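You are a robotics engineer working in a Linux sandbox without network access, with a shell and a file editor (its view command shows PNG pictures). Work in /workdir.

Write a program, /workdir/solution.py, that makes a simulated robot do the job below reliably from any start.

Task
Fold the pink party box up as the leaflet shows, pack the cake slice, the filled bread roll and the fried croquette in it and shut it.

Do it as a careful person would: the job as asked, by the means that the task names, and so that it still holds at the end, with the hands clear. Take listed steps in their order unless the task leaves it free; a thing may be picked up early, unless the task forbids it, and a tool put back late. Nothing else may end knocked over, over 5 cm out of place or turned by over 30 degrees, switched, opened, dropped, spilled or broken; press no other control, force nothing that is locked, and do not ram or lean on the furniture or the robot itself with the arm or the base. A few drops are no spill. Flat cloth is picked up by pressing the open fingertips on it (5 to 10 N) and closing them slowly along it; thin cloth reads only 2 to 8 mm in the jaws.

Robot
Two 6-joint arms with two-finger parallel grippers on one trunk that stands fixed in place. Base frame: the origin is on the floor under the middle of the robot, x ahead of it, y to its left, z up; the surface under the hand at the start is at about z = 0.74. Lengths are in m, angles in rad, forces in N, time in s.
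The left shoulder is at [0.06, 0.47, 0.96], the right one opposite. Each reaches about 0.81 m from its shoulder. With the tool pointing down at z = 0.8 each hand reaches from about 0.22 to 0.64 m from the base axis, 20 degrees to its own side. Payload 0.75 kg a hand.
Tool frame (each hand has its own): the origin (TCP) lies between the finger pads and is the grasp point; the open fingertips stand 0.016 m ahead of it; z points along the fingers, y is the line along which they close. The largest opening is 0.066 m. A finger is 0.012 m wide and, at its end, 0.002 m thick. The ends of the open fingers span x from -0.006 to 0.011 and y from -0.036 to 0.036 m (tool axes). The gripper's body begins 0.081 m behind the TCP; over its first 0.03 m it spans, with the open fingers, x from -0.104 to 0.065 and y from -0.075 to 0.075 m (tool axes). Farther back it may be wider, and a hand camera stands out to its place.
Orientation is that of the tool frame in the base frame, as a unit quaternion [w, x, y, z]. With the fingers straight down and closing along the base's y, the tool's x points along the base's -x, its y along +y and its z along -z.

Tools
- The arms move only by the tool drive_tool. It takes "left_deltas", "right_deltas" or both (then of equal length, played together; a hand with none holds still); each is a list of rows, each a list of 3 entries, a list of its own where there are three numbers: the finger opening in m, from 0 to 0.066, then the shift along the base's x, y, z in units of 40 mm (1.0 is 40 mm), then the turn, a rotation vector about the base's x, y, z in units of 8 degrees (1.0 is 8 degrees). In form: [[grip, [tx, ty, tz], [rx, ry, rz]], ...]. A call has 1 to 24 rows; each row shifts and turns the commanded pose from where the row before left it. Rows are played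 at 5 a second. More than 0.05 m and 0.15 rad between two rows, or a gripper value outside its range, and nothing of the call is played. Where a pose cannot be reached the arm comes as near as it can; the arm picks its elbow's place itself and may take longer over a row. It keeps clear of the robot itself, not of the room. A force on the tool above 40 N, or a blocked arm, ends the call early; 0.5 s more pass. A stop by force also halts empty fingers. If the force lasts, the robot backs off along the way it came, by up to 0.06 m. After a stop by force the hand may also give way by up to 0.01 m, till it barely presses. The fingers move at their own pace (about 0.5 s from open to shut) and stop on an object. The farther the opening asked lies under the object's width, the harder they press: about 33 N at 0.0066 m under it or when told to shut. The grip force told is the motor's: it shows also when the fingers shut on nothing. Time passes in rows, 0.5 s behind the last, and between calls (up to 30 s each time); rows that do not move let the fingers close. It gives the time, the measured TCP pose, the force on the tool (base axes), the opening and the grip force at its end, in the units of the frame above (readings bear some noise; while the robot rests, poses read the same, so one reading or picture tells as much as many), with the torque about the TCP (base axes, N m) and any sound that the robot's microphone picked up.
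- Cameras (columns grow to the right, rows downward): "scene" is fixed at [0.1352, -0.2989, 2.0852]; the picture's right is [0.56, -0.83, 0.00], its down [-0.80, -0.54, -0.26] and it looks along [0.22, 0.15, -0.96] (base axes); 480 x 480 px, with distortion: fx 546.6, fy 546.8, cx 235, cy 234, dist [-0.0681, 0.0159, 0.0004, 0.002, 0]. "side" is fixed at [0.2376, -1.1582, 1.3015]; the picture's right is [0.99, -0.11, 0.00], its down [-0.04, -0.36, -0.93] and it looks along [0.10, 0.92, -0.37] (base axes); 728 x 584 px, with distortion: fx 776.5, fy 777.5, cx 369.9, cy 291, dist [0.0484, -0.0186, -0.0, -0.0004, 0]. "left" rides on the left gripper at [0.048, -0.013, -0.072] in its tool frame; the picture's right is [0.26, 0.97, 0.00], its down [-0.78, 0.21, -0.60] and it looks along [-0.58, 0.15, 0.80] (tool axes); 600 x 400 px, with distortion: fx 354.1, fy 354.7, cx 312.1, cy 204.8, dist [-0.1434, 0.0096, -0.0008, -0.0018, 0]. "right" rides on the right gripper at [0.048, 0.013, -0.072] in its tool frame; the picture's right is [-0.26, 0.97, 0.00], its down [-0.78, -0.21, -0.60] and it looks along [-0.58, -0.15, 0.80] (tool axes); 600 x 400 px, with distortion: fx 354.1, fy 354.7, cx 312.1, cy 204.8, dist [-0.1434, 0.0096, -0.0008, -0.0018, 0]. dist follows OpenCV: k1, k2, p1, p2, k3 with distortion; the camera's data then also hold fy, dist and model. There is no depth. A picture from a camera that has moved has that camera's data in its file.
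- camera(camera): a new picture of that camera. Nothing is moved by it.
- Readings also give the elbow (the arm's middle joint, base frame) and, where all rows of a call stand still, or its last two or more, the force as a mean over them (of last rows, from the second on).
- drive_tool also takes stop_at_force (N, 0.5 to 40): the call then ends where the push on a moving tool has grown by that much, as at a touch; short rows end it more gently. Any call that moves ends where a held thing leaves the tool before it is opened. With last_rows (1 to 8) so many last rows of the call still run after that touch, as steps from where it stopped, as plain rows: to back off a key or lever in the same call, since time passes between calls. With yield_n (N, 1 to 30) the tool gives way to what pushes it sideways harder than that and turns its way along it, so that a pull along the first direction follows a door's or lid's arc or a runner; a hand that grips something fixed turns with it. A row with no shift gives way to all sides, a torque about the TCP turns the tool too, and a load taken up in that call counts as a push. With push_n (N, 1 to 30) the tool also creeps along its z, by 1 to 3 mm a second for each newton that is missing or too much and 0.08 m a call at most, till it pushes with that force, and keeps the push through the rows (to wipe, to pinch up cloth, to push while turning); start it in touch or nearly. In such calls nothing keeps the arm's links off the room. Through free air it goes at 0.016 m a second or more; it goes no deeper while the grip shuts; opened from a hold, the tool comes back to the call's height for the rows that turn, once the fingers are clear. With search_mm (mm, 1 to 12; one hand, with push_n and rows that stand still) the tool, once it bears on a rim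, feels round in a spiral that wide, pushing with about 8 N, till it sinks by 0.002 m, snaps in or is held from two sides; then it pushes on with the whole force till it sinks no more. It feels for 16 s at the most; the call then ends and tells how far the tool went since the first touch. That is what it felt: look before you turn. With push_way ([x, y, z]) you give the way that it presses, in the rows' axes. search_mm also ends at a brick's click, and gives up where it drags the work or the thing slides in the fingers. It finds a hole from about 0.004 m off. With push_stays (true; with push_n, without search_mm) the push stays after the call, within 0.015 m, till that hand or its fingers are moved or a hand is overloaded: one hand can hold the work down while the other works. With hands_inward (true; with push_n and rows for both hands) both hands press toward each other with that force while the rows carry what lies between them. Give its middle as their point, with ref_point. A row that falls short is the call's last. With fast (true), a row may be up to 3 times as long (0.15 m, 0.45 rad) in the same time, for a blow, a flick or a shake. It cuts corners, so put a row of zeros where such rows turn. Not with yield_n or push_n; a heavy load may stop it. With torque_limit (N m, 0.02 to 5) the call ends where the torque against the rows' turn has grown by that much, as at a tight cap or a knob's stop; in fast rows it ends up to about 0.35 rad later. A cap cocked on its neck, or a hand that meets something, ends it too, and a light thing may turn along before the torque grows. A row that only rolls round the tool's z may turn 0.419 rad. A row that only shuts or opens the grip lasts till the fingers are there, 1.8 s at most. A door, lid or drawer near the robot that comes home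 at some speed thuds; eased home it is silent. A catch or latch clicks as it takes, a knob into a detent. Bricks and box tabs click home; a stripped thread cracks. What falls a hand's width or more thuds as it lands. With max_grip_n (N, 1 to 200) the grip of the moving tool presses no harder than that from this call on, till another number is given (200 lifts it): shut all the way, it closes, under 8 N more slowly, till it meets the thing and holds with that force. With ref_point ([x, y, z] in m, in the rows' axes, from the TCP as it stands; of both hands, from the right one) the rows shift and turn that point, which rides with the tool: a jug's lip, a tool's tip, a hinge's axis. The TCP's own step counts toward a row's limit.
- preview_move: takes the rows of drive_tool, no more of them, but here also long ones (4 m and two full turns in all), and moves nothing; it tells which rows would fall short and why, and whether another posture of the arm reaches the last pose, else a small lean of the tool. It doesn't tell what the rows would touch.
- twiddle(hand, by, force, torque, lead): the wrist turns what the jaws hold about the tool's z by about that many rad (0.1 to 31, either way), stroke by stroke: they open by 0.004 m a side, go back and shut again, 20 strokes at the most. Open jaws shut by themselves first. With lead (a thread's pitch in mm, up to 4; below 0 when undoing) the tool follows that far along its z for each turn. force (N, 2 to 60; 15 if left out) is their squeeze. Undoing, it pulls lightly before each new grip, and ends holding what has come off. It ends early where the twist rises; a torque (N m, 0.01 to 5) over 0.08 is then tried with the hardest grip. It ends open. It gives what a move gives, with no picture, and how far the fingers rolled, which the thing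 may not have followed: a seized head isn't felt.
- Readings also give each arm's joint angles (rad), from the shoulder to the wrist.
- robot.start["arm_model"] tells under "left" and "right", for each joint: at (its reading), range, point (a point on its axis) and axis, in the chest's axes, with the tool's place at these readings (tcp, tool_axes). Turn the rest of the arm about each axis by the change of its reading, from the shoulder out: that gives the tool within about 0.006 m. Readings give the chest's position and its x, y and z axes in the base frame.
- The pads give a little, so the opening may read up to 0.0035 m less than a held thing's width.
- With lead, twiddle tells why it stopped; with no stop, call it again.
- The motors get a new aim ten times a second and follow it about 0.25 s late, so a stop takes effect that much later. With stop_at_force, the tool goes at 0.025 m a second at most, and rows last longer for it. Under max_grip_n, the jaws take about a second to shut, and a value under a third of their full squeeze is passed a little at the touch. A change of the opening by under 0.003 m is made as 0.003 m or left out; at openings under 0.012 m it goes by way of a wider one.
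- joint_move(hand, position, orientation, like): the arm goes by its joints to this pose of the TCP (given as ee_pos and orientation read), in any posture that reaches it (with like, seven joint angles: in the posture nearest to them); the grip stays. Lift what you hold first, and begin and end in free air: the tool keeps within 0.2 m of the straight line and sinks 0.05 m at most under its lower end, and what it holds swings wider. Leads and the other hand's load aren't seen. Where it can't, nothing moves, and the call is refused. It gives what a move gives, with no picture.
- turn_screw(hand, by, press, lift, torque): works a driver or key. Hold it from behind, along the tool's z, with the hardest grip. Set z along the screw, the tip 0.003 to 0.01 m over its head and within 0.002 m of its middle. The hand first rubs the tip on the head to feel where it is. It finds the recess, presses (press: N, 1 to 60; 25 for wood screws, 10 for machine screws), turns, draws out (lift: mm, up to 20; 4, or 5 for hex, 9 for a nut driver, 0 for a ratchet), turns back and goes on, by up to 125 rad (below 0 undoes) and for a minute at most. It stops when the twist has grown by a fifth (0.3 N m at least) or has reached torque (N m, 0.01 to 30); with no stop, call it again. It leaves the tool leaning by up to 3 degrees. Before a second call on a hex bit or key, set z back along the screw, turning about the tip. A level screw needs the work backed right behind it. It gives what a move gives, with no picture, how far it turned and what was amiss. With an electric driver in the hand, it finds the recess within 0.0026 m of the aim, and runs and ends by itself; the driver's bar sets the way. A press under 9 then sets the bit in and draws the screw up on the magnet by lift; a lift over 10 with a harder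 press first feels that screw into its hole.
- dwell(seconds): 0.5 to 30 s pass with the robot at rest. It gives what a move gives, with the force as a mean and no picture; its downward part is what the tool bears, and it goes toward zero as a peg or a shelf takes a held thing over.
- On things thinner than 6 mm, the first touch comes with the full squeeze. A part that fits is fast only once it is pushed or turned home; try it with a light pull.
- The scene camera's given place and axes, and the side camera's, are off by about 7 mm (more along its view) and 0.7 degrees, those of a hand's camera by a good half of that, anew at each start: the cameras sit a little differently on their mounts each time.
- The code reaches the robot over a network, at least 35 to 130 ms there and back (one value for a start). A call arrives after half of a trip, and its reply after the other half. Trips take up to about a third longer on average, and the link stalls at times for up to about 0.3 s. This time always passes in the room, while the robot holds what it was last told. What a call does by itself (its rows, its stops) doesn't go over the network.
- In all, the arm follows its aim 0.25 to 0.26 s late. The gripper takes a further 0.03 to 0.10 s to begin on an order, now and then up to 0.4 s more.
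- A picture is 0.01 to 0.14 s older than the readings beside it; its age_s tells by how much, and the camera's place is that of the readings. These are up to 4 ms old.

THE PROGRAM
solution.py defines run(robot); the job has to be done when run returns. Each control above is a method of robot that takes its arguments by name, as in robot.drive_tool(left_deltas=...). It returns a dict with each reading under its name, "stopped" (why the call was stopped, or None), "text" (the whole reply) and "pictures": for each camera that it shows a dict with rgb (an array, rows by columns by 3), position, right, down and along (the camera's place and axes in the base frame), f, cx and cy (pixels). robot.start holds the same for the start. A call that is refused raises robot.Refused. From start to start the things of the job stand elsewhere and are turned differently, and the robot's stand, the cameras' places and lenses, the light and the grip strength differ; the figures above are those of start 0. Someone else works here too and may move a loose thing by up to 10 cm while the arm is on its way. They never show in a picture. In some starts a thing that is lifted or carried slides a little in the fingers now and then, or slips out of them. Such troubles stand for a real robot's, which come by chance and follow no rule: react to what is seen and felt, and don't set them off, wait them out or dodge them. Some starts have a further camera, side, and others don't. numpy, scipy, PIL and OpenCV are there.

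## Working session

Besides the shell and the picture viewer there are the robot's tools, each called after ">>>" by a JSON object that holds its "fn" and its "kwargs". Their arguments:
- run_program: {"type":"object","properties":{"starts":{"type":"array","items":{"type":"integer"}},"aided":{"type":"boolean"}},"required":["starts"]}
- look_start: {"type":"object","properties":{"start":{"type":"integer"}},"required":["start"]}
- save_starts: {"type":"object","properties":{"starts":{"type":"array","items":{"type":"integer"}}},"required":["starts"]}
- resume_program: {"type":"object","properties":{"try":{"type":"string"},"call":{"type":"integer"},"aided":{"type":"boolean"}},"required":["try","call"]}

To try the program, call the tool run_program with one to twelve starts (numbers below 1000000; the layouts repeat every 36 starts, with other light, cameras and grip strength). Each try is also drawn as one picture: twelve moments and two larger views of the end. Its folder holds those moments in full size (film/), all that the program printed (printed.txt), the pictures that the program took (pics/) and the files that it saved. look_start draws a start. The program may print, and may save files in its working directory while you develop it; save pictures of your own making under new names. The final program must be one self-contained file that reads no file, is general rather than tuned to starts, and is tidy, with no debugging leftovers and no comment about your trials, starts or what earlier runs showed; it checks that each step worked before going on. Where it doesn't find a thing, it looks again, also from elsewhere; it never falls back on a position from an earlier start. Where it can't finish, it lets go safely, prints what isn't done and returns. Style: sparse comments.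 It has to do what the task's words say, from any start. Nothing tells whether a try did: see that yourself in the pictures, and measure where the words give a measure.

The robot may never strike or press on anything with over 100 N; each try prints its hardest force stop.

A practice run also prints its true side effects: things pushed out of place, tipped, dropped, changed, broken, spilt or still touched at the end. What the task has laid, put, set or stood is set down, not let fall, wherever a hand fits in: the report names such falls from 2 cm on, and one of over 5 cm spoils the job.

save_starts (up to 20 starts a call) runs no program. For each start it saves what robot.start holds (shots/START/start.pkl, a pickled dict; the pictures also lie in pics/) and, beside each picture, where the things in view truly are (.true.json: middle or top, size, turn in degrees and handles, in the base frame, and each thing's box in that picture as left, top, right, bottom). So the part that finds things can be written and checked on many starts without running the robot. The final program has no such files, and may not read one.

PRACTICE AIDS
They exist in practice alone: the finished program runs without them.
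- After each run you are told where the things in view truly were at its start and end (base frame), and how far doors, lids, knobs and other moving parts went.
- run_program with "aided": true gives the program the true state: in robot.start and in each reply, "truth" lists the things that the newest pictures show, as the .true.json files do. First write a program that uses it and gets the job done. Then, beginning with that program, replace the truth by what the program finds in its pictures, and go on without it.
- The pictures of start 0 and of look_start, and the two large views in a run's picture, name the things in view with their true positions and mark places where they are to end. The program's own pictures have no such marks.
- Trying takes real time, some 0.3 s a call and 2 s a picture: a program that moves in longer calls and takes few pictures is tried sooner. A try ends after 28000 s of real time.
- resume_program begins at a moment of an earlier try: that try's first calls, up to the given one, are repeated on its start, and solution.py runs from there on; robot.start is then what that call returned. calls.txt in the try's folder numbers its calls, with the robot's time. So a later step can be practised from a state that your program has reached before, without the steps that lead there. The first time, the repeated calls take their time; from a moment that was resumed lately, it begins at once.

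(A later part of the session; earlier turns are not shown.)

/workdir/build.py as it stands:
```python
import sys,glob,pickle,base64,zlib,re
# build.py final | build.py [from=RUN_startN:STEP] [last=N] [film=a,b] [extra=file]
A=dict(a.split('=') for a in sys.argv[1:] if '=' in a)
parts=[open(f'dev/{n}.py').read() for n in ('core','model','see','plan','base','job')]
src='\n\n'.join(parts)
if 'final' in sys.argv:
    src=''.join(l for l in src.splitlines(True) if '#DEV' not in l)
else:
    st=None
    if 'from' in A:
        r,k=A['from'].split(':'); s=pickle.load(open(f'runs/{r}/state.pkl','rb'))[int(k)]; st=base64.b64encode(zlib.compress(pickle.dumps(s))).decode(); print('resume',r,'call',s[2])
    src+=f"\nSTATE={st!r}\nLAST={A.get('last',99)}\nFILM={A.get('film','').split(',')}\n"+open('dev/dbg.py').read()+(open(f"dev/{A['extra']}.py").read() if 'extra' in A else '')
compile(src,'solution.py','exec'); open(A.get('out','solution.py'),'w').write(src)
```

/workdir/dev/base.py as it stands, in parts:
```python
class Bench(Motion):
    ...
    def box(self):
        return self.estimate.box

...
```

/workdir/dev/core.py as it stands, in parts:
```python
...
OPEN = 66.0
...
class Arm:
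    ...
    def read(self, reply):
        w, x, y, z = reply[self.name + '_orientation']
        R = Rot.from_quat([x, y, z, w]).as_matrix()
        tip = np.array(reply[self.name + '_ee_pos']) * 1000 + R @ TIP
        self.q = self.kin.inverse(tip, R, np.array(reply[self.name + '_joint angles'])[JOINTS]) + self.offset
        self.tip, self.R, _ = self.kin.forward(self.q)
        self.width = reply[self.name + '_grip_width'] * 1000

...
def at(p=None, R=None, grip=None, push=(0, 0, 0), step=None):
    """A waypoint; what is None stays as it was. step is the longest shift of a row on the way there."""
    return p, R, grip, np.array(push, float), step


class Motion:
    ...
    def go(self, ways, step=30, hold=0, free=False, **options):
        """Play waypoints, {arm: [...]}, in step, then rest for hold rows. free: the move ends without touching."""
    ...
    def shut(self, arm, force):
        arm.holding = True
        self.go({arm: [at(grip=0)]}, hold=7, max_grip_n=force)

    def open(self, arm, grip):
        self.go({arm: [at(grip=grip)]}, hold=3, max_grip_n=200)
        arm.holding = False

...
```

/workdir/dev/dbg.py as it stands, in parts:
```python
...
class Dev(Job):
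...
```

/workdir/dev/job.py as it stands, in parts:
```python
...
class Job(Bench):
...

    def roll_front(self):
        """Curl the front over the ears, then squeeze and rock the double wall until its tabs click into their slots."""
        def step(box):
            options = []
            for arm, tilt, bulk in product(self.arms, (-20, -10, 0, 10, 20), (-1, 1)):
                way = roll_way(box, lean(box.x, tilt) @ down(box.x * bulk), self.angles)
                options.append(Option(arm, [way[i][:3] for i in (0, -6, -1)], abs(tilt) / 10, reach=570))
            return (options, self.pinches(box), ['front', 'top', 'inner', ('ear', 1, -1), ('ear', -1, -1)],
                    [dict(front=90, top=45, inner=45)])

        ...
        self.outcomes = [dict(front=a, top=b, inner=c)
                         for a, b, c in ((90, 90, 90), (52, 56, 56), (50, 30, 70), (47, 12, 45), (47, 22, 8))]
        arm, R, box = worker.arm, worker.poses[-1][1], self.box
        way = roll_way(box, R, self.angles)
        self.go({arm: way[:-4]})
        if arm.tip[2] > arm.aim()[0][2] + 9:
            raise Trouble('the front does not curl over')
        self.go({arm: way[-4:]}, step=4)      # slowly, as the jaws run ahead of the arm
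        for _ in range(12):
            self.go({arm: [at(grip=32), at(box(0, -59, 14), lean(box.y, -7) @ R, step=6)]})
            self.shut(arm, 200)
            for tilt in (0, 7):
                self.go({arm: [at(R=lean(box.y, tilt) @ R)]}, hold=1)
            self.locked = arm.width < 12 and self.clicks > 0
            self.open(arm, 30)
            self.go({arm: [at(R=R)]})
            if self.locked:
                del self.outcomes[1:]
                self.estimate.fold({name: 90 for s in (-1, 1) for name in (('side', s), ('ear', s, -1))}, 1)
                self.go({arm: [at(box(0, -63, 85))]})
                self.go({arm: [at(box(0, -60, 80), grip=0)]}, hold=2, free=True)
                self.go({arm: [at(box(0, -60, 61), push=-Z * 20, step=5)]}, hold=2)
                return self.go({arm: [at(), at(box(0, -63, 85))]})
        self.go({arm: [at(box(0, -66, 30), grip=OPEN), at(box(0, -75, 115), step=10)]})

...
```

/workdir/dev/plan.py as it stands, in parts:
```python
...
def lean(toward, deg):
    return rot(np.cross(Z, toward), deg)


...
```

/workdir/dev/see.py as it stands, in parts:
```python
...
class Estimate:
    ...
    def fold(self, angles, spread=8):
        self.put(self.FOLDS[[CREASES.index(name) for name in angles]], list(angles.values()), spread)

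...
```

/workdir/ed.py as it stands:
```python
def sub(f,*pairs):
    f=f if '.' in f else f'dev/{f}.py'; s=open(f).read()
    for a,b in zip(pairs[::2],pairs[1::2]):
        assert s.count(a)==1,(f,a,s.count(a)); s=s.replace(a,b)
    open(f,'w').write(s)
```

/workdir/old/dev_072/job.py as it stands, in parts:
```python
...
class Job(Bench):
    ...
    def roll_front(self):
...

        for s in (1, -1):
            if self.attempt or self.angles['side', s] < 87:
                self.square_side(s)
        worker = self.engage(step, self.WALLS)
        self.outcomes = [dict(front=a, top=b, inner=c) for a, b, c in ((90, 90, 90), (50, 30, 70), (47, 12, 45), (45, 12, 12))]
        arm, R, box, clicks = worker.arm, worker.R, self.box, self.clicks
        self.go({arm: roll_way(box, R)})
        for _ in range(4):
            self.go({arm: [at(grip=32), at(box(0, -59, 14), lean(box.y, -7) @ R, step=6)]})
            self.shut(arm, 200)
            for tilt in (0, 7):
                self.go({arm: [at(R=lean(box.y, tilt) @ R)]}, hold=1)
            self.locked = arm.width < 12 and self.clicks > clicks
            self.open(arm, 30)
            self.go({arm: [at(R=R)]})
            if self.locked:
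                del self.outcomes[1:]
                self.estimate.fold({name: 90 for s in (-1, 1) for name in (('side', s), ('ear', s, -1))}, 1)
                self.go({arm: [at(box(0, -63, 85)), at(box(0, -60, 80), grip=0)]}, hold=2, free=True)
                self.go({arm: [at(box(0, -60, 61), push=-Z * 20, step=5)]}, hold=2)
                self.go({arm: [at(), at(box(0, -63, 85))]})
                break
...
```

```bash
cd /workdir && cp -r dev old/dev_087 && cat > /tmp/e.py <<'EOF'
from ed import sub
sub('job','''        for _ in range(12):
            self.go({arm: [at(grip=32), at(box(0, -59, 14), lean(box.y, -7) @ R, step=6)]})
            self.shut(arm, 200)
            for tilt in (0, 7):
                self.go({arm: [at(R=lean(box.y, tilt) @ R)]}, hold=1)
            self.locked = arm.width < 12 and self.clicks > 0
            self.open(arm, 30)
            self.go({arm: [at(R=R)]})
            if self.locked:
''','''        for _ in range(12):
            self.rock(arm, box, R)
            if self.locked:
''','''    def roll_front(self):
''','''    def rock(self, arm, box, R):
        self.go({arm: [at(grip=32), at(box(0, -59, 14), lean(box.y, -7) @ R, step=6)]})
        self.shut(arm, 200)
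        for tilt in (0, 7):
            self.go({arm: [at(R=lean(box.y, tilt) @ R)]}, hold=1)
        self.locked = arm.width < 12 and self.clicks > 0
        self.open(arm, 30)
        self.go({arm: [at(R=R)]})

    def roll_front(self):
''')
EOF
PYTHONPATH=. python3 /tmp/e.py && grep -n "def lean" -A6 dev/plan.py && grep -n "def pad" -A6 dev/plan.py && grep -n "def down" -A4 dev/plan.py
cat > dev/e17.py <<'EOF'

def rock(self, arm, box, R):
    self.go({arm: [at(grip=32), at(box(0, -59, 14), lean(box.y, -7) @ R, step=6)]})
    self.shut(arm, 200)
    for k in range(4):
        for tilt in (0, 7, 0, -7):
            self.go({arm: [at(R=lean(box.y, tilt) @ R)]}, hold=1)
    raise SystemExit
Dev.rock=rock
EOF
python3 build.py from=082_start109:9 last=10 extra=e17
```

```text
6:def lean(toward, deg):
7-    return rot(np.cross(Z, toward), deg)
8-
9-
10-def down(bulk):
11-    """Fingers down, with the hand's bulky side (tool -x) facing that way."""
12-    return frame(-Z, np.cross(Z, bulk))
24:def pad(R, side, grip=OPEN):
25-    """From the tip of the finger on that side to the point between the tips."""
26-    return -np.sign(side @ R[:, 1]) * R[:, 1] * grip / 2
27-
28-
29-def hand_blocks(grip):
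30-    """The hand as blocks (x, y and z ranges) about the point between the tips: body first, then fingers."""
10:def down(bulk):
11-    """Fingers down, with the hand's bulky side (tool -x) facing that way."""
12-    return frame(-Z, np.cross(Z, bulk))
13-
14-
resume 082_start109 call 293
```

>>> {"fn": "resume_program", "kwargs": {"try": "082_start109", "call": 293, "aided": true}}

```text
start 109: the program ran to its end; ended at 750 s after 39 calls; force stops 0; side effects: cajita front is still touched; cajita inner is still touched; cajita right side is still touched; picture: runs/088_start109/film.png
truly, at the start (base frame, m): pink party box middle [0.387, 0.149, 0.741], turned -9.0 degrees; cake slice middle [0.549, -0.069, 0.754], turned -142.0 degrees; pink party box inside top [0.387, 0.151, 0.743], turned -9.0 degrees; filled bread roll middle [0.313, -0.157, 0.754], turned 87.0 degrees; fried croquette middle [0.393, -0.122, 0.75], turned -25.0 degrees; pink party box back wall middle [0.403, 0.244, 0.741], turned to -0.0 degrees (shut 90.0, open 0.0); pink party box left side middle [0.278, 0.167, 0.741], turned to -0.0 degrees (shut 90.0, open 0.0); pink party box left back ear middle [0.293, 0.259, 0.741], turned to 0.0 degrees (shut 90.0, open 0.0); pink party box right side middle [0.496, 0.131, 0.741], turned to -0.0 degrees (shut 90.0, open 0.0); pink party box front wall middle [0.371, 0.055, 0.741], turned to -0.0 degrees (shut 90.0, open 0.0); pink party box right back ear middle [0.511, 0.222, 0.741], turned to 0.0 degrees (shut 90.0, open 0.0); pink party box lid middle [0.418, 0.333, 0.741], turned to -0.0 degrees (shut 90.0, open 0.0); pink party box left front ear middle [0.263, 0.076, 0.741], turned to -0.0 degrees (shut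 90.0, open 0.0); pink party box wall top middle [0.366, 0.023, 0.741], turned to -0.0 degrees (shut 90.0, open 0.0); pink party box left lid wing middle [0.321, 0.352, 0.741], turned to 0.0 degrees (shut 90.0, open 0.0); pink party box right front ear middle [0.481, 0.04, 0.741], turned to -0.0 degrees (shut 90.0, open 0.0)
truly, at the end (base frame, m): pink party box middle [0.43, 0.024, 0.742], turned 5.0 degrees; cake slice middle [0.503, -0.277, 0.754], turned 135.0 degrees; pink party box inside top [0.43, 0.026, 0.743], turned 5.0 degrees; filled bread roll middle [0.263, -0.282, 0.754], turned 86.0 degrees; fried croquette middle [0.381, -0.282, 0.75], turned 1.0 degrees; pink party box front wall middle [0.435, -0.042, 0.771], turned to 89.6 degrees (shut 90.0, open 0.0); pink party box inner wall middle [0.435, -0.036, 0.772], turned to 99.4 degrees (shut 90.0, open 0.0); pink party box right side middle [0.511, 0.031, 0.771], turned to 90.6 degrees (shut 90.0, open 0.0); pink party box wall top middle [0.435, -0.039, 0.8], turned to 80.9 degrees (shut 90.0, open 0.0); pink party box left front ear middle [0.383, -0.043, 0.77], turned to 89.6 degrees (shut 90.0, open 0.0); pink party box right front ear middle [0.487, -0.035, 0.77], turned to 89.6 degrees (shut 90.0, open 0.0); pink party box right back ear middle [0.477, 0.09, 0.77], turned to 92.6 degrees (shut 90.0, open 0.0); pink party box left side middle [0.349, 0.018, 0.771], turned to 90.1 degrees (shut 90.0, open 0.0); pink party box back wall middle [0.422, 0.12, 0.742], turned to -0.1 degrees (shut 90.0, open 0.0); pink party box left back ear middle [0.373, 0.08, 0.771], turned to 95.8 degrees (shut 90.0, open 0.0); pink party box right lid wing middle [0.513, 0.221, 0.742], turned to 0.2 degrees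 (shut 90.0, open 0.0)
truly, parts that move: pink party box back wall turns from 90 (shut) to 0 (open) degrees: -0 at the start, -0.2 to 0.1 on the way, -0.1 at the end; pink party box left side turns from 90 (shut) to 0 (open) degrees: -0 at the start, -0 to 90.1 on the way, 90.1 at the end; pink party box left back ear turns from 90 (shut) to 0 (open) degrees: 0 at the start, 0 to 96 on the way, 95.8 at the end; pink party box right side turns from 90 (shut) to 0 (open) degrees: -0 at the start, -0 to 90.6 on the way, 90.6 at the end; pink party box front wall turns from 90 (shut) to 0 (open) degrees: -0 at the start, -0 to 90.4 on the way, 89.6 at the end; pink party box right back ear turns from 90 (shut) to 0 (open) degrees: 0 at the start, 0 to 92.7 on the way, 92.6 at the end; pink party box lid turns from 90 (shut) to 0 (open) degrees: -0 at the start, -0 to -0 on the way, 0 at the end; pink party box left front ear turns from 90 (shut) to 0 (open) degrees: -0 at the start, -0 to 90 on the way, 89.6 at the end
 cpu 3
```

```bash
cd /workdir && sed -n '/#313/,$p' runs/088_start109/log.txt | cut -c1-140
```

```text
  #313 roll_front r:e=[ 2 -2  0] F=[-5 -9  5] g=52 | fw=90 wt=97 iw=11 lfe=90 rfe=90 box=428,23,5
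  #314 roll_front r:e=[5 3 9] F=[5 9 2] g=19 | iw=64 box=428,22,5
  #315 rock r:e=[3 5 8] F=[ 5  8 -1] g=32 | iw=52
  #316 shut r:e=[4 2 8] F=[4 7 0] g=20 | wt=94 iw=68 box=429,23,5
  #317 rock r:e=[4 1 8] F=[ -7 -10   8] g=20 | box=429,22,6
  #318 rock r:e=[4 2 8] F=[ -7 -10   6] g=21 | wt=88 iw=74
  #319 rock r:e=[ 6 -1  9] F=[2 4 3] g=11 | wt=69 iw=107 box=430,23,6
  #320 rock r:e=[ 6 -1  9] F=[3 5 2] g=10 | iw=110 box=430,24,5
  #321 rock r:e=[ 5 -1  8] F=[ -6 -11   8] g=9 | wt=79 iw=101 box=430,25,5
#322 !! heard: click, click
  #322 rock r:e=[ 5 -1  8] F=[ -8 -11   7] g=9 | box=431,25,5
  #323 rock r:e=[6 0 7] F=[5 7 0] g=9 | box=431,26,5
  #324 rock r:e=[6 0 7] F=[7 9 0] g=10 | box=431,25,5
  #325 rock r:e=[ 5 -1  7] F=[ -7 -11   5] g=9 | box=430,25,4
  #326 rock r:e=[ 6 -1  6] F=[ -7 -11   4] g=9 | box=431,25,5
  #327 rock r:e=[6 0 6] F=[ 6  8 -1] g=9 | box=431,26,4
  #328 rock r:e=[6 0 6] F=[6 8 0] g=9 | box=431,25,5
  #329 rock r:e=[ 4 -1  5] F=[ -6 -10   5] g=9 | box=430,25,4
  #330 rock r:e=[ 5 -1  5] F=[ -7 -12   4] g=9 | wt=81 iw=99 box=431,25,5
  #331 rock r:e=[ 5 -1  4] F=[6 9 1] g=9 |
  #332 rock r:e=[ 5 -1  4] F=[6 8 0] g=9 | box=430,24,5
```

```bash
cd /workdir && grep -h 'heard' runs/0[678]*/log.txt | sed 's/#[0-9]* //' | sort | uniq -c; for d in runs/0[678]*; do grep -l 'heard: click$' $d/log.txt 2>/dev/null; done
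```

```text
     41 !! heard: click, click
```

```bash
cd /workdir && cat > /tmp/e.py <<'EOF'
s=open('dev/job.py').read()
a=s.index('    def rock(self'); b=s.index('    def roll_front')
s=s[:a]+'''    def lock_tabs(self, arm, box, R):
        """Squeeze the double wall and rock it, which walks its tabs along the floor until they click into their slots."""
        self.go({arm: [at(grip=32), at(box(0, -59, 14), lean(box.y, -7) @ R, step=6)]})
        self.shut(arm, 200)
        for tilt in (0, 7, 0, -7) * 3 + (0,):
            self.go({arm: [at(R=lean(box.y, tilt) @ R)]}, hold=1)
            self.locked = arm.width < 12 and self.clicks > 0
            if self.locked and not tilt:
                break
        middle = (arm.tip - box.c) @ box.y
        self.open(arm, 30)
        return middle

    def level_top(self, arm, box, middle):
        self.go({arm: [at(box(0, middle, 85))]})
        for y in (middle + 2, middle + 5):
            self.go({arm: [at(box(0, y, 78), grip=0)]}, hold=2, free=True)
            self.go({arm: [at(box(0, y, 61), push=-Z * 18, step=5)]}, hold=2)
            self.go({arm: [at(), at(box(0, y, 85))]})

'''+s[b:]
a=s.index('        for _ in range(12):\n            self.rock'); b=s.index('        self.go({arm: [at(box(0, -66, 30), grip=OPEN)')
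s=s[:a]+'''        for _ in range(4):
            middle = self.lock_tabs(arm, box, R)
            if self.locked:
                del self.outcomes[1:]
                self.estimate.fold({name: 90 for s in (-1, 1) for name in (('side', s), ('ear', s, -1))}, 1)
                return self.level_top(arm, box, middle)
'''+s[b:]
s=s.replace('"""Curl the front over the ears, then squeeze and rock the double wall until its tabs click into their slots."""','"""Curl the front over the ears and lock it."""')
open('dev/job.py','w').write(s)
EOF
PYTHONPATH=. python3 /tmp/e.py
cat > dev/e17.py <<'EOF'

def level_top(self, arm, box, middle):
    print('middle',middle)
    self.go({arm: [at(box(0, middle, 85))]})
    for y in middle+np.array([0,2,4,6,8,10]):
        print('d',y-middle)
        self.go({arm: [at(box(0, y, 78), grip=0)]}, hold=2, free=True)
        self.go({arm: [at(box(0, y, 61), push=-Z * 18, step=5)]}, hold=2)
        self.go({arm: [at(), at(box(0, y, 85))]})
    raise SystemExit
Dev.level_top=level_top
EOF
python3 build.py from=082_start109:9 last=10 extra=e17
```

```text
resume 082_start109 call 293
```

>>> {"fn": "resume_program", "kwargs": {"try": "082_start109", "call": 293, "aided": true}}

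```text
start 109: the program ran to its end; ended at 772 s after 50 calls; force stops 0; side effects: cajita inner is still touched; cajita right side is still touched; cajita roll is still touched; picture: runs/089_start109/film.png
truly, at the start (base frame, m): pink party box middle [0.387, 0.149, 0.741], turned -9.0 degrees; cake slice middle [0.549, -0.069, 0.754], turned -142.0 degrees; pink party box inside top [0.387, 0.151, 0.743], turned -9.0 degrees; filled bread roll middle [0.313, -0.157, 0.754], turned 87.0 degrees; fried croquette middle [0.393, -0.122, 0.75], turned -25.0 degrees; pink party box back wall middle [0.403, 0.244, 0.741], turned to -0.0 degrees (shut 90.0, open 0.0); pink party box left side middle [0.278, 0.167, 0.741], turned to -0.0 degrees (shut 90.0, open 0.0); pink party box left back ear middle [0.293, 0.259, 0.741], turned to 0.0 degrees (shut 90.0, open 0.0); pink party box right side middle [0.496, 0.131, 0.741], turned to -0.0 degrees (shut 90.0, open 0.0); pink party box front wall middle [0.371, 0.055, 0.741], turned to -0.0 degrees (shut 90.0, open 0.0); pink party box right back ear middle [0.511, 0.222, 0.741], turned to 0.0 degrees (shut 90.0, open 0.0); pink party box lid middle [0.418, 0.333, 0.741], turned to -0.0 degrees (shut 90.0, open 0.0); pink party box left front ear middle [0.263, 0.076, 0.741], turned to -0.0 degrees (shut 90.0, open 0.0); pink party box wall top middle [0.366, 0.023, 0.741], turned to -0.0 degrees (shut 90.0, open 0.0); pink party box left lid wing middle [0.321, 0.352, 0.741], turned to 0.0 degrees (shut 90.0, open 0.0); pink party box right front ear middle [0.481, 0.04, 0.741], turned to -0.0 degrees (shut 90.0, open 0.0)
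truly, at the end (base frame, m): pink party box middle [0.429, 0.025, 0.75], turned 3.0 degrees; cake slice middle [0.503, -0.277, 0.754], turned 135.0 degrees; pink party box inside top [0.429, 0.026, 0.752], turned 3.0 degrees; filled bread roll middle [0.263, -0.282, 0.754], turned 86.0 degrees; fried croquette middle [0.381, -0.282, 0.75], turned 1.0 degrees; pink party box right side middle [0.512, 0.03, 0.772], turned to 91.3 degrees (shut 90.0, open 0.0); pink party box wall top middle [0.438, -0.037, 0.81], turned to 89.7 degrees (shut 90.0, open 0.0); pink party box inner wall middle [0.435, -0.034, 0.781], turned to 89.6 degrees (shut 90.0, open 0.0); pink party box front wall middle [0.435, -0.041, 0.781], turned to 89.5 degrees (shut 90.0, open 0.0); pink party box left front ear middle [0.383, -0.04, 0.785], turned to 89.6 degrees (shut 90.0, open 0.0); pink party box right back ear middle [0.479, 0.09, 0.773], turned to 92.6 degrees (shut 90.0, open 0.0); pink party box right front ear middle [0.486, -0.035, 0.776], turned to 89.6 degrees (shut 90.0, open 0.0); pink party box left side middle [0.351, 0.021, 0.787], turned to 90.1 degrees (shut 90.0, open 0.0); pink party box back wall middle [0.424, 0.12, 0.749], turned to 2.2 degrees (shut 90.0, open 0.0); pink party box left back ear middle [0.377, 0.083, 0.782], turned to 95.7 degrees (shut 90.0, open 0.0); pink party box right lid wing middle [0.517, 0.219, 0.743], turned to 1.2 degrees (shut 90.0, open 0.0)
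truly, parts that move: pink party box back wall turns from 90 (shut) to 0 (open) degrees: -0 at the start, -0.1 to 2.4 on the way, 2.2 at the end; pink party box left side turns from 90 (shut) to 0 (open) degrees: -0 at the start, -0 to 90.1 on the way, 90.1 at the end; pink party box left back ear turns from 90 (shut) to 0 (open) degrees: 0 at the start, 0 to 96 on the way, 95.7 at the end; pink party box right side turns from 90 (shut) to 0 (open) degrees: -0 at the start, -0 to 91.3 on the way, 91.3 at the end; pink party box front wall turns from 90 (shut) to 0 (open) degrees: -0 at the start, -0 to 90.5 on the way, 89.5 at the end; pink party box right back ear turns from 90 (shut) to 0 (open) degrees: 0 at the start, 0 to 92.7 on the way, 92.6 at the end; pink party box lid turns from 90 (shut) to 0 (open) degrees: -0 at the start, -0 to -0 on the way, -0 at the end; pink party box left front ear turns from 90 (shut) to 0 (open) degrees: -0 at the start, -0 to 90.1 on the way, 89.6 at the end
 cpu 3
```

```bash
cd /workdir && sed -n '/#313/,$p' runs/089_start109/log.txt | cut -c1-140
```

```text
  #313 roll_front r:e=[ 1 -1  0] F=[-6 -8  4] g=52 | fw=90 wt=97 iw=11 lfe=90 rfe=90 box=427,23,5
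  #314 roll_front r:e=[3 4 8] F=[5 9 1] g=20 | iw=64 box=428,22,5
  #315 lock_tabs r:e=[2 6 8] F=[4 8 0] g=33 | iw=53
  #316 shut r:e=[2 3 7] F=[ 1  2 -1] g=20 | wt=93 iw=69 box=428,23,5
  #317 lock_tabs r:e=[3 2 8] F=[ -7 -10   6] g=20 | box=429,22,6
  #318 lock_tabs r:e=[3 3 8] F=[ -7 -10   5] g=21 | wt=88 iw=75
  #319 lock_tabs r:e=[4 0 9] F=[2 4 2] g=11 | wt=69 iw=107 box=430,23,5
  #320 lock_tabs r:e=[4 0 9] F=[4 6 1] g=9 | iw=110 box=430,24,5
  #321 lock_tabs r:e=[4 0 8] F=[ -6 -11   8] g=9 | wt=79 iw=101 box=430,25,4
#322 !! heard: click, click
  #322 lock_tabs r:e=[4 0 7] F=[ -7 -12   7] g=9 | box=431,25,4
  #323 lock_tabs r:e=[5 0 7] F=[5 7 0] g=9 | box=431,26,4
  #324 open r:e=[5 1 7] F=[ 3  4 -1] g=30 | iw=99 box=431,25,5
middle -59.0367262290181
  #325 level_top r:e=[ 2 -1  2] F=[-1  0 -3] g=30 |
d 0.0
  #326 level_top r:e=[ 3 -1  2] F=[1 2 2] g=0 |
  #327 level_top r:e=[-1 -3 -2] F=[-2 -4 26] g=0 |
  #328 level_top r:e=[-2  2  1] F=[ 0 -1 -4] g=0 |
d 2.0
  #329 level_top r:e=[-1  2  1] F=[-5 -8  1] g=0 |
  #330 level_top r:e=[-5  0 -2] F=[-5 -4 22] g=0 | wt=93 iw=87
  #331 level_top r:e=[ 1 -1  0] F=[ 0  0 -3] g=0 |
d 4.0
  #332 level_top r:e=[ 1 -1  1] F=[-4 -8  2] g=0 | box=431,24,5
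  #333 level_top r:e=[-4 -3 -2] F=[-3 -5 26] g=0 |
  #334 level_top r:e=[-1  2  0] F=[ 0 -1 -3] g=0 |
d 6.0
  #335 level_top r:e=[1 2 3] F=[-2 -4  2] g=0 |
  #336 level_top r:e=[-4 -2 -6] F=[-3 -4 23] g=0 |
  #337 level_top r:e=[ -9  -6 -23] F=[  1   1 -12] g=0 | box=425,20,4 t3 z6
d 8.0
  #338 level_top r:e=[ -8  -5 -14] F=[-5 -8 -4] g=0 | wt=90 iw=89 rs=91 box=426,22,3 t4 z7
  #339 level_top r:e=[-2 -3 -5] F=[-11 -12  17] g=0 | box=432,25,6
  #340 level_top r:e=[ -5  -6 -17] F=[  0   1 -14] g=0 | bw=2 box=428,21,4 t5 z10
d 10.0
  #341 level_top r:e=[-4 -5 -8] F=[ -8 -12  -5] g=0 | box=428,24,3 t5 z11
  #342 level_top r:e=[-2 -5 -5] F=[ -9 -10  18] g=0 | bw=0 box=433,25,6
  #343 level_top r:e=[ -3  -4 -17] F=[  1   2 -15] g=0 | bw=2 box=429,25,3 t5 z9
```

```bash
cd /workdir && cat > dev/e17.py <<'EOF'

def level_top(self, arm, box, middle):
    print('middle',middle)
    self.go({arm: [at(box(0, middle, 85))]})
    for y in middle+np.array([-2,0,2,3,4,5,6,7,8,10,-4,-6]):
        print('d',y-middle)
        self.go({arm: [at(box(0, y, 78), grip=4)]}, hold=2, free=True)
        self.go({arm: [at(box(0, y, 61), push=-Z * 12, step=5)]}, hold=2)
        self.go({arm: [at(), at(box(0, y, 85))]})
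    raise SystemExit
Dev.level_top=level_top
EOF
python3 build.py from=082_start109:9 last=10 extra=e17
```

```text
resume 082_start109 call 293
```

>>> {"fn": "resume_program", "kwargs": {"try": "082_start109", "call": 293, "aided": true}}

```text
start 109: the program ran to its end; ended at 797 s after 68 calls; force stops 0; side effects: cajita right side is still touched; picture: runs/090_start109/film.png
truly, at the start (base frame, m): pink party box middle [0.387, 0.149, 0.741], turned -9.0 degrees; cake slice middle [0.549, -0.069, 0.754], turned -142.0 degrees; pink party box inside top [0.387, 0.151, 0.743], turned -9.0 degrees; filled bread roll middle [0.313, -0.157, 0.754], turned 87.0 degrees; fried croquette middle [0.393, -0.122, 0.75], turned -25.0 degrees; pink party box back wall middle [0.403, 0.244, 0.741], turned to -0.0 degrees (shut 90.0, open 0.0); pink party box left side middle [0.278, 0.167, 0.741], turned to -0.0 degrees (shut 90.0, open 0.0); pink party box left back ear middle [0.293, 0.259, 0.741], turned to 0.0 degrees (shut 90.0, open 0.0); pink party box right side middle [0.496, 0.131, 0.741], turned to -0.0 degrees (shut 90.0, open 0.0); pink party box front wall middle [0.371, 0.055, 0.741], turned to -0.0 degrees (shut 90.0, open 0.0); pink party box right back ear middle [0.511, 0.222, 0.741], turned to 0.0 degrees (shut 90.0, open 0.0); pink party box lid middle [0.418, 0.333, 0.741], turned to -0.0 degrees (shut 90.0, open 0.0); pink party box left front ear middle [0.263, 0.076, 0.741], turned to -0.0 degrees (shut 90.0, open 0.0); pink party box wall top middle [0.366, 0.023, 0.741], turned to -0.0 degrees (shut 90.0, open 0.0); pink party box left lid wing middle [0.321, 0.352, 0.741], turned to 0.0 degrees (shut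 90.0, open 0.0); pink party box right front ear middle [0.481, 0.04, 0.741], turned to -0.0 degrees (shut 90.0, open 0.0)
truly, at the end (base frame, m): pink party box middle [0.43, 0.023, 0.742], turned 5.0 degrees; cake slice middle [0.503, -0.277, 0.754], turned 135.0 degrees; pink party box inside top [0.43, 0.024, 0.743], turned 5.0 degrees; filled bread roll middle [0.263, -0.282, 0.754], turned 86.0 degrees; fried croquette middle [0.381, -0.282, 0.75], turned 1.0 degrees; pink party box right side middle [0.511, 0.03, 0.771], turned to 90.7 degrees (shut 90.0, open 0.0); pink party box wall top middle [0.436, -0.04, 0.799], turned to 93.9 degrees (shut 90.0, open 0.0); pink party box right back ear middle [0.476, 0.089, 0.77], turned to 92.6 degrees (shut 90.0, open 0.0); pink party box front wall middle [0.436, -0.044, 0.771], turned to 89.5 degrees (shut 90.0, open 0.0); pink party box inner wall middle [0.436, -0.037, 0.77], turned to 85.4 degrees (shut 90.0, open 0.0); pink party box right front ear middle [0.487, -0.035, 0.77], turned to 89.6 degrees (shut 90.0, open 0.0); pink party box left front ear middle [0.384, -0.045, 0.77], turned to 89.6 degrees (shut 90.0, open 0.0); pink party box left side middle [0.349, 0.015, 0.771], turned to 90.1 degrees (shut 90.0, open 0.0); pink party box back wall middle [0.421, 0.118, 0.741], turned to -0.0 degrees (shut 90.0, open 0.0); pink party box left back ear middle [0.372, 0.078, 0.77], turned to 95.7 degrees (shut 90.0, open 0.0); pink party box right lid wing middle [0.51, 0.221, 0.742], turned to 0.1 degrees (shut 90.0, open 0.0)
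truly, parts that move: pink party box back wall turns from 90 (shut) to 0 (open) degrees: -0 at the start, -0.1 to 0.2 on the way, -0 at the end; pink party box left side turns from 90 (shut) to 0 (open) degrees: -0 at the start, -0 to 90.1 on the way, 90.1 at the end; pink party box left back ear turns from 90 (shut) to 0 (open) degrees: 0 at the start, 0 to 96 on the way, 95.7 at the end; pink party box right side turns from 90 (shut) to 0 (open) degrees: -0 at the start, -0 to 90.7 on the way, 90.7 at the end; pink party box front wall turns from 90 (shut) to 0 (open) degrees: -0 at the start, -0 to 90.5 on the way, 89.5 at the end; pink party box right back ear turns from 90 (shut) to 0 (open) degrees: 0 at the start, 0 to 92.7 on the way, 92.6 at the end; pink party box lid turns from 90 (shut) to 0 (open) degrees: -0 at the start, -0 to -0 on the way, -0 at the end; pink party box left front ear turns from 90 (shut) to 0 (open) degrees: -0 at the start, -0 to 90.1 on the way, 89.6 at the end
 cpu 3
```

```bash
cd /workdir && sed -n '/#313/,$p' runs/090_start109/log.txt | cut -c1-140
```

```text
  #313 roll_front r:e=[ 1 -1  0] F=[-4 -7  4] g=52 | fw=90 wt=97 iw=11 lfe=90 rfe=90 box=428,23,4
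  #314 roll_front r:e=[ 4  3 10] F=[3 6 3] g=19 | iw=64 box=428,23,5
  #315 lock_tabs r:e=[3 6 9] F=[ 4  8 -1] g=32 | iw=52
  #316 shut r:e=[4 3 8] F=[4 5 0] g=20 | wt=94 iw=68 box=429,24,5
  #317 lock_tabs r:e=[4 2 9] F=[ -7 -11   7] g=20 | box=429,23,5
  #318 lock_tabs r:e=[4 3 8] F=[ -5 -10   5] g=22 | wt=88 iw=74
  #319 lock_tabs r:e=[ 5 -1 10] F=[3 5 1] g=10 | wt=69 iw=109 box=430,24,5
  #320 lock_tabs r:e=[ 5 -1  9] F=[4 5 2] g=9 | box=431,25,5
  #321 lock_tabs r:e=[ 5 -1  8] F=[ -7 -11   7] g=9 | wt=79 iw=101 box=430,25,4
#322 !! heard: click, click
  #322 lock_tabs r:e=[ 5 -1  8] F=[ -7 -13   7] g=9 | box=431,26,4
  #323 lock_tabs r:e=[5 0 8] F=[4 6 0] g=9 |
  #324 open r:e=[6 1 8] F=[ 4  6 -2] g=30 | iw=99 box=431,26,5
middle -59.58706877859319
  #325 level_top r:e=[ 2 -1  3] F=[ 1  2 -4] g=30 | box=431,25,5
d -2.0
  #326 level_top r:e=[2 0 2] F=[-1 -1  1] g=5 |
  #327 level_top r:e=[-1 -1 -1] F=[-5 -7 16] g=5 | wt=84 iw=95
  #328 level_top r:e=[1 2 4] F=[-1 -1 -4] g=5 |
d 0.0
  #329 level_top r:e=[2 2 3] F=[-4 -7  1] g=5 |
  #330 level_top r:e=[-3 -1 -1] F=[-2 -3 16] g=5 | wt=88 iw=91
  #331 level_top r:e=[-1  0  2] F=[-1 -1 -3] g=5 | box=431,24,5
d 2.0
  #332 level_top r:e=[-1  0  2] F=[-5 -7  2] g=5 |
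  #333 level_top r:e=[-5  0 -1] F=[-4 -2 21] g=6 |
  #334 level_top r:e=[-1  2  0] F=[ 0  2 -3] g=5 |
d 3.0
  #335 level_top r:e=[0 3 2] F=[-2 -1  2] g=5 |
  #336 level_top r:e=[-5 -2 -1] F=[-8 -8 20] g=6 |
  #337 level_top r:e=[ 1 -4 -1] F=[ 0  0 -4] g=5 |
d 4.0
  #338 level_top r:e=[ 2 -5 -2] F=[-4 -7  1] g=5 |
  #339 level_top r:e=[-2 -4 -1] F=[-5 -8 17] g=6 |
  #340 level_top r:e=[-1  0  0] F=[ 0 -1 -4] g=5 |
d 5.0
  #341 level_top r:e=[-1  0 -1] F=[-3 -6  2] g=5 |
  #342 level_top r:e=[-3 -2 -1] F=[-4 -5 19] g=6 | box=430,24,5
  #343 level_top r:e=[-1  1 -1] F=[ 0 -1 -4] g=5 |
d 6.0
  #344 level_top r:e=[-1  1  0] F=[-4 -6  1] g=5 |
  #345 level_top r:e=[-4 -1 -2] F=[-6 -6 18] g=6 | wt=94 iw=85
  #346 level_top r:e=[-2  1  1] F=[-1  0 -4] g=5 |
d 7.0
  #347 level_top r:e=[-1  2  1] F=[-4 -4  2] g=5 |
  #348 level_top r:e=[-5 -1 -4] F=[-3 -2 16] g=5 |
  #349 level_top r:e=[ 0 -2  0] F=[-1  0 -4] g=5 | box=430,23,5
d 8.0
  #350 level_top r:e=[ 1 -3 -2] F=[-4 -8  1] g=5 |
  #351 level_top r:e=[-1 -3 -2] F=[-5 -8 18] g=6 |
  #352 level_top r:e=[0 0 0] F=[ 0 -1 -3] g=5 |
d 10.0
  #353 level_top r:e=[0 2 3] F=[-2 -5  2] g=5 |
  #354 level_top r:e=[ -7  -1 -13] F=[1 3 8] g=4 |
  #355 level_top r:e=[-3  0 -1] F=[-1  0 -3] g=5 | box=430,22,6
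d -4.0
  #356 level_top r:e=[ 1 -4 -2] F=[ 5  7 -2] g=5 |
  #357 level_top r:e=[-2 -5 -2] F=[-5 -8 21] g=3 |
  #358 level_top r:e=[-1  1 -1] F=[ 0 -2 -3] g=5 | box=430,23,5
d -6.0
  #359 level_top r:e=[-2  4 -2] F=[0 0 2] g=5 |
  #360 level_top r:e=[-2 -1 -2] F=[-4 -2 17] g=4 |
  #361 level_top r:e=[ 1 -1  1] F=[-1  0 -5] g=5 |
```

```bash
cd /workdir && cat > /tmp/e.py <<'EOF'
from ed import sub
sub('job','''        self.go({arm: [at(box(0, middle, 85))]})
        for y in (middle + 2, middle + 5):
            self.go({arm: [at(box(0, y, 78), grip=0)]}, hold=2, free=True)
            self.go({arm: [at(box(0, y, 61), push=-Z * 18, step=5)]}, hold=2)
''','''        """The fingers stay a little apart, so that no edge of the card jams between them."""
        self.go({arm: [at(box(0, middle, 85))]})
        for y in (middle + 1, middle + 4):
            self.go({arm: [at(box(0, y, 78), grip=4)]}, hold=2, free=True)
            self.go({arm: [at(box(0, y, 61), push=-Z * 14, step=5)]}, hold=2)
''')
EOF
PYTHONPATH=. python3 /tmp/e.py
cat > dev/e17.py <<'EOF'

def lock_tabs(self, arm, box, R):
    if self.attempt==0:
        self.go({arm: [at(grip=32), at(box(0, -59, 14), lean(box.y, -7) @ R, step=6)]}); return -60
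    return Job.lock_tabs(self,arm,box,R)
Dev.lock_tabs=lock_tabs
EOF
python3 build.py from=082_start109:9 last=10 extra=e17
```

```text
resume 082_start109 call 293
```

>>> {"fn": "resume_program", "kwargs": {"try": "082_start109", "call": 293, "aided": true}}

```text
start 109: the program ran to its end; ended at 880 s after 103 calls; force stops 0; side effects: none; picture: runs/091_start109/film.png
truly, at the start (base frame, m): pink party box middle [0.387, 0.149, 0.741], turned -9.0 degrees; cake slice middle [0.549, -0.069, 0.754], turned -142.0 degrees; pink party box inside top [0.387, 0.151, 0.743], turned -9.0 degrees; filled bread roll middle [0.313, -0.157, 0.754], turned 87.0 degrees; fried croquette middle [0.393, -0.122, 0.75], turned -25.0 degrees; pink party box back wall middle [0.403, 0.244, 0.741], turned to -0.0 degrees (shut 90.0, open 0.0); pink party box left side middle [0.278, 0.167, 0.741], turned to -0.0 degrees (shut 90.0, open 0.0); pink party box left back ear middle [0.293, 0.259, 0.741], turned to 0.0 degrees (shut 90.0, open 0.0); pink party box right side middle [0.496, 0.131, 0.741], turned to -0.0 degrees (shut 90.0, open 0.0); pink party box front wall middle [0.371, 0.055, 0.741], turned to -0.0 degrees (shut 90.0, open 0.0); pink party box right back ear middle [0.511, 0.222, 0.741], turned to 0.0 degrees (shut 90.0, open 0.0); pink party box lid middle [0.418, 0.333, 0.741], turned to -0.0 degrees (shut 90.0, open 0.0); pink party box left front ear middle [0.263, 0.076, 0.741], turned to -0.0 degrees (shut 90.0, open 0.0); pink party box wall top middle [0.366, 0.023, 0.741], turned to -0.0 degrees (shut 90.0, open 0.0); pink party box left lid wing middle [0.321, 0.352, 0.741], turned to 0.0 degrees (shut 90.0, open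 0.0); pink party box right front ear middle [0.481, 0.04, 0.741], turned to -0.0 degrees (shut 90.0, open 0.0)
truly, at the end (base frame, m): pink party box middle [0.407, 0.054, 0.742], turned 4.0 degrees; cake slice middle [0.503, -0.277, 0.754], turned 135.0 degrees; pink party box inside top [0.406, 0.056, 0.743], turned 4.0 degrees; filled bread roll middle [0.263, -0.282, 0.754], turned 86.0 degrees; fried croquette middle [0.381, -0.282, 0.75], turned 1.0 degrees; pink party box wall top middle [0.411, -0.009, 0.799], turned to 94.0 degrees (shut 90.0, open 0.0); pink party box left front ear middle [0.359, -0.013, 0.77], turned to 89.6 degrees (shut 90.0, open 0.0); pink party box lid flap middle [0.387, 0.325, 0.742], turned to 0.0 degrees (shut 90.0, open 0.0); pink party box left lid wing middle [0.295, 0.236, 0.742], turned to 0.3 degrees (shut 90.0, open 0.0); pink party box front wall middle [0.411, -0.013, 0.771], turned to 89.5 degrees (shut 90.0, open 0.0); pink party box lid middle [0.393, 0.24, 0.742], turned to 0.0 degrees (shut 90.0, open 0.0); pink party box inner wall middle [0.411, -0.005, 0.77], turned to 85.3 degrees (shut 90.0, open 0.0); pink party box left side middle [0.325, 0.048, 0.771], turned to 90.0 degrees (shut 90.0, open 0.0); pink party box right front ear middle [0.463, -0.005, 0.77], turned to 89.6 degrees (shut 90.0, open 0.0); pink party box left back ear middle [0.35, 0.11, 0.771], turned to 95.7 degrees (shut 90.0, open 0.0); pink party box back wall middle [0.4, 0.15, 0.742], turned to -0.0 degrees (shut 90.0, open 0.0)
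truly, parts that move: pink party box back wall turns from 90 (shut) to 0 (open) degrees: -0 at the start, -0.2 to 0.1 on the way, -0 at the end; pink party box left side turns from 90 (shut) to 0 (open) degrees: -0 at the start, -0 to 90.1 on the way, 90 at the end; pink party box left back ear turns from 90 (shut) to 0 (open) degrees: 0 at the start, 0 to 96 on the way, 95.7 at the end; pink party box right side turns from 90 (shut) to 0 (open) degrees: -0 at the start, -0 to 90.4 on the way, 90.4 at the end; pink party box front wall turns from 90 (shut) to 0 (open) degrees: -0 at the start, -0 to 90.5 on the way, 89.5 at the end; pink party box right back ear turns from 90 (shut) to 0 (open) degrees: 0 at the start, 0 to 92.7 on the way, 92.5 at the end; pink party box lid turns from 90 (shut) to 0 (open) degrees: -0 at the start, -0 to 0.1 on the way, 0 at the end; pink party box left front ear turns from 90 (shut) to 0 (open) degrees: -0 at the start, -0 to 90.1 on the way, 89.6 at the end
9 DONE at call 396 cpu 20
```

```bash
cd /workdir && sed -n '/#313/,$p' runs/091_start109/log.txt | cut -c1-170
```

```text
  #313 roll_front r:e=[ 1 -1  0] F=[-4 -7  5] g=52 | fw=90 wt=97 iw=11 lfe=90 rfe=90 box=426,22,5
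  #314 roll_front r:e=[4 3 9] F=[5 8 3] g=19 | iw=64
  #315 lock_tabs r:e=[2 6 8] F=[ 4  8 -2] g=32 | iw=53
  #316 lock_tabs r:e=[2 6 8] F=[ 4  7 -2] g=32 |
  #317 lock_tabs r:e=[2 6 8] F=[ 4  8 -1] g=32 |
  #318 lock_tabs r:e=[2 5 8] F=[ 4  7 -2] g=32 |
  #319 roll_front r:e=[0 1 2] F=[-2  0 -4] g=66 | fw=50 wt=55 iw=31 lfe=88 rfe=88 box=426,21,5
  #320 open l:e=[-1 -2 -2] F=[ 2 -1  1] g=24 |
  #321 let_go l:e=[ 2 -1  2] F=[ 9 -6 -3] g=24 |
#326 inspect 532/167 604/45 610/35 569/62 526/91 at 421,22,5 err [-5.2  1.4  0.3] fw~49(50) wt~32(55) iw~66(31) |
square [421.  22.   5.] m=21 l:21(things) c=2 z=[ 0.  -0.4] b=[ 0.1 -0.9] 0
#328 confirm 0/28 at 421,22,5 err [-5.2  1.4  0.3] wt~32(55) iw~66(31) |
#329 confirm 188/1 at 421,22,5 err [-5.1  1.4  0.4] wt~33(55) iw~65(31) |
  #330 approach l:e=[ 1 -2  2] F=[ 2 -1  2] g=48 |
  #331 pinch l:e=[2 0 3] F=[ 1 -1  3] g=48 |
  #332 shut l:e=[-1  0 -2] F=[-3  3  2] g=2 | box=426,20,6
  #333 open l:e=[-1  0 -2] F=[-1  1  2] g=24 |
  #334 let_go l:e=[1 2 2] F=[10 -8 -2] g=24 |
#338 inspect 638/4 at 421,22,6 err [-5.2  1.9 -0.2] wt~33(55) iw~58(31) |
square [421.  22.   6.] m=26 l:26(things) c=0 z=[0. 0.] b=[ 0.1 -1. ] 0
#340 confirm 81/6 at 419,27,5 err [-6.7  7.2 -1. ] wt~33(55) iw~58(31) |
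  #341 approach l:e=[2 1 3] F=[ 1 -1  2] g=48 |
  #342 pinch l:e=[-2  2 -2] F=[-4  5  1] g=48 |
  #343 shut l:e=[-1  1 -3] F=[-4  6  2] g=2 | box=425,20,6
  #344 open l:e=[-1  1 -3] F=[-1  2  1] g=24 |
  #345 let_go l:e=[ 0  0 -2] F=[ 0  0 -4] g=24 |
#349 inspect 629/3 at 420,22,6 err [-5.1  2.4  0.4] wt~35(55) iw~56(31) |
goal [398.  60.   2.] m=8
drag [398.  60.   2.] m=26 l:26(things) c=0 z=[0. 0.] b=[ 0.1 -1. ] 0
#351 confirm 85/11 at 418,27,6 err [-6.8  7.5 -0.4] wt~35(55) iw~55(31) |
  #352 approach l:e=[ 2 -1  0] F=[ 1 -1  3] g=48 |
  #353 pinch l:e=[0 0 0] F=[ 0 -1  2] g=48 |
  #354 shut l:e=[-2  2 -3] F=[-4  6  1] g=2 | box=423,21,7
  #355 pull l:e=[ 1 -1  0] F=[ 4 -9 -2] g=2 | box=404,53,4
  #356 open l:e=[ 1  0 -1] F=[ 4 -7 -2] g=24 | box=403,53,4
  #357 let_go l:e=[ 2  0 -1] F=[ 0  0 -4] g=24 |
#361 inspect 640/5 at 399,55,4 err [-4.3  2.3 -0.4] wt~37(55) iw~54(31) |
plan [399.  55.   4.] m=8 r:11(things) c=1 z=[0.1 0.5] b=[-1.  0.] 0 l:8(things) c=4 z=[ 0.  -0.6] b=[ 0.1 -0.8] 0
#365 confirm 147/2 at 399,56,4 err [-3.5  3.  -0.2] wt~36(55) iw~53(31) |
  #366 approach r:e=[2 1 5] F=[0 1 2] g=66 l:e=[ 1 -1  3] F=[1 0 2] g=48 |
  #367 pinch l:e=[1 0 1] F=[ 2 -1  3] g=48 |
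  #368 shut l:e=[0 0 0] F=[-1  2  4] g=2 | box=405,53,4
#369 confirm 66/2 at 401,56,4 err [-3.9  3.1  0.1] wt~36(55) iw~53(31) |
  #370 roll_front r:e=[5 0 3] F=[ -6 -11   3] g=44 | fw=89 wt=73 iw=37 box=405,54,3
  #371 roll_front r:e=[5 2 4] F=[ 6 10  0] g=21 | wt=95 iw=66 rfe=90 box=405,55,3
  #372 lock_tabs r:e=[4 5 8] F=[ 6 10 -1] g=32 | iw=53 box=405,54,3
  #373 shut r:e=[5 1 6] F=[ 1  2 -1] g=20 | iw=68 box=406,55,3
  #374 lock_tabs r:e=[6 0 7] F=[ -8 -13   6] g=20 | wt=93 box=407,54,4
  #375 lock_tabs r:e=[6 1 6] F=[ -8 -14   4] g=22 | wt=88 iw=74 lfe=90 box=407,55,4
  #376 lock_tabs r:e=[ 7 -3  7] F=[4 7 3] g=8 | wt=70 iw=110 box=408,57,4
  #377 lock_tabs r:e=[ 7 -2  7] F=[5 8 1] g=9 |
  #378 lock_tabs r:e=[ 7 -2  6] F=[ -6 -12   6] g=9 | wt=78 iw=102 box=409,58,3
#379 !! heard: click, click
  #379 lock_tabs r:e=[ 8 -2  6] F=[ -8 -15   6] g=9 |
  #380 lock_tabs r:e=[ 8 -1  6] F=[6 9 1] g=9 |
  #381 open r:e=[ 6 -1  1] F=[ 8 10 -3] g=30 | iw=99 box=407,54,4
  #382 level_top r:e=[ 5 -1  3] F=[-1 -2 -3] g=30 |
  #383 level_top r:e=[5 0 3] F=[-2 -4  1] g=5 |
  #384 level_top r:e=[-2 -2 -1] F=[-4 -8 18] g=6 |
  #385 level_top r:e=[-2  0  1] F=[-1 -2 -4] g=5 |
  #386 level_top r:e=[-1  1  2] F=[-5 -7  1] g=5 |
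  #387 level_top r:e=[-3  0 -2] F=[-2  0 20] g=6 | wt=94 iw=85
  #388 level_top r:e=[-3  0 -2] F=[-1  0 -4] g=5 |
  #389 open l:e=[ 0  0 -1] F=[-1  0  2] g=24 |
  #390 open r:e=[-1  1  3] F=[-1 -1 -2] g=27 |
  #391 let_go l:e=[ 0 -2  0] F=[ 8 -5 -4] g=24 |
#396 inspect 651/6 at 402,56,4 err [-5.2  2.3  0.1] fw~87(90) wt~91(94) iw~90(85) |
DONE at call 396
```

```bash
cd /workdir && cat > /tmp/e.py <<'EOF'
from ed import sub
sub('job','(52, 56, 56), (50, 30, 70)','(52, 56, 44), (50, 30, 70)')
EOF
PYTHONPATH=. python3 /tmp/e.py; python3 build.py
```

```text
(no output)
```

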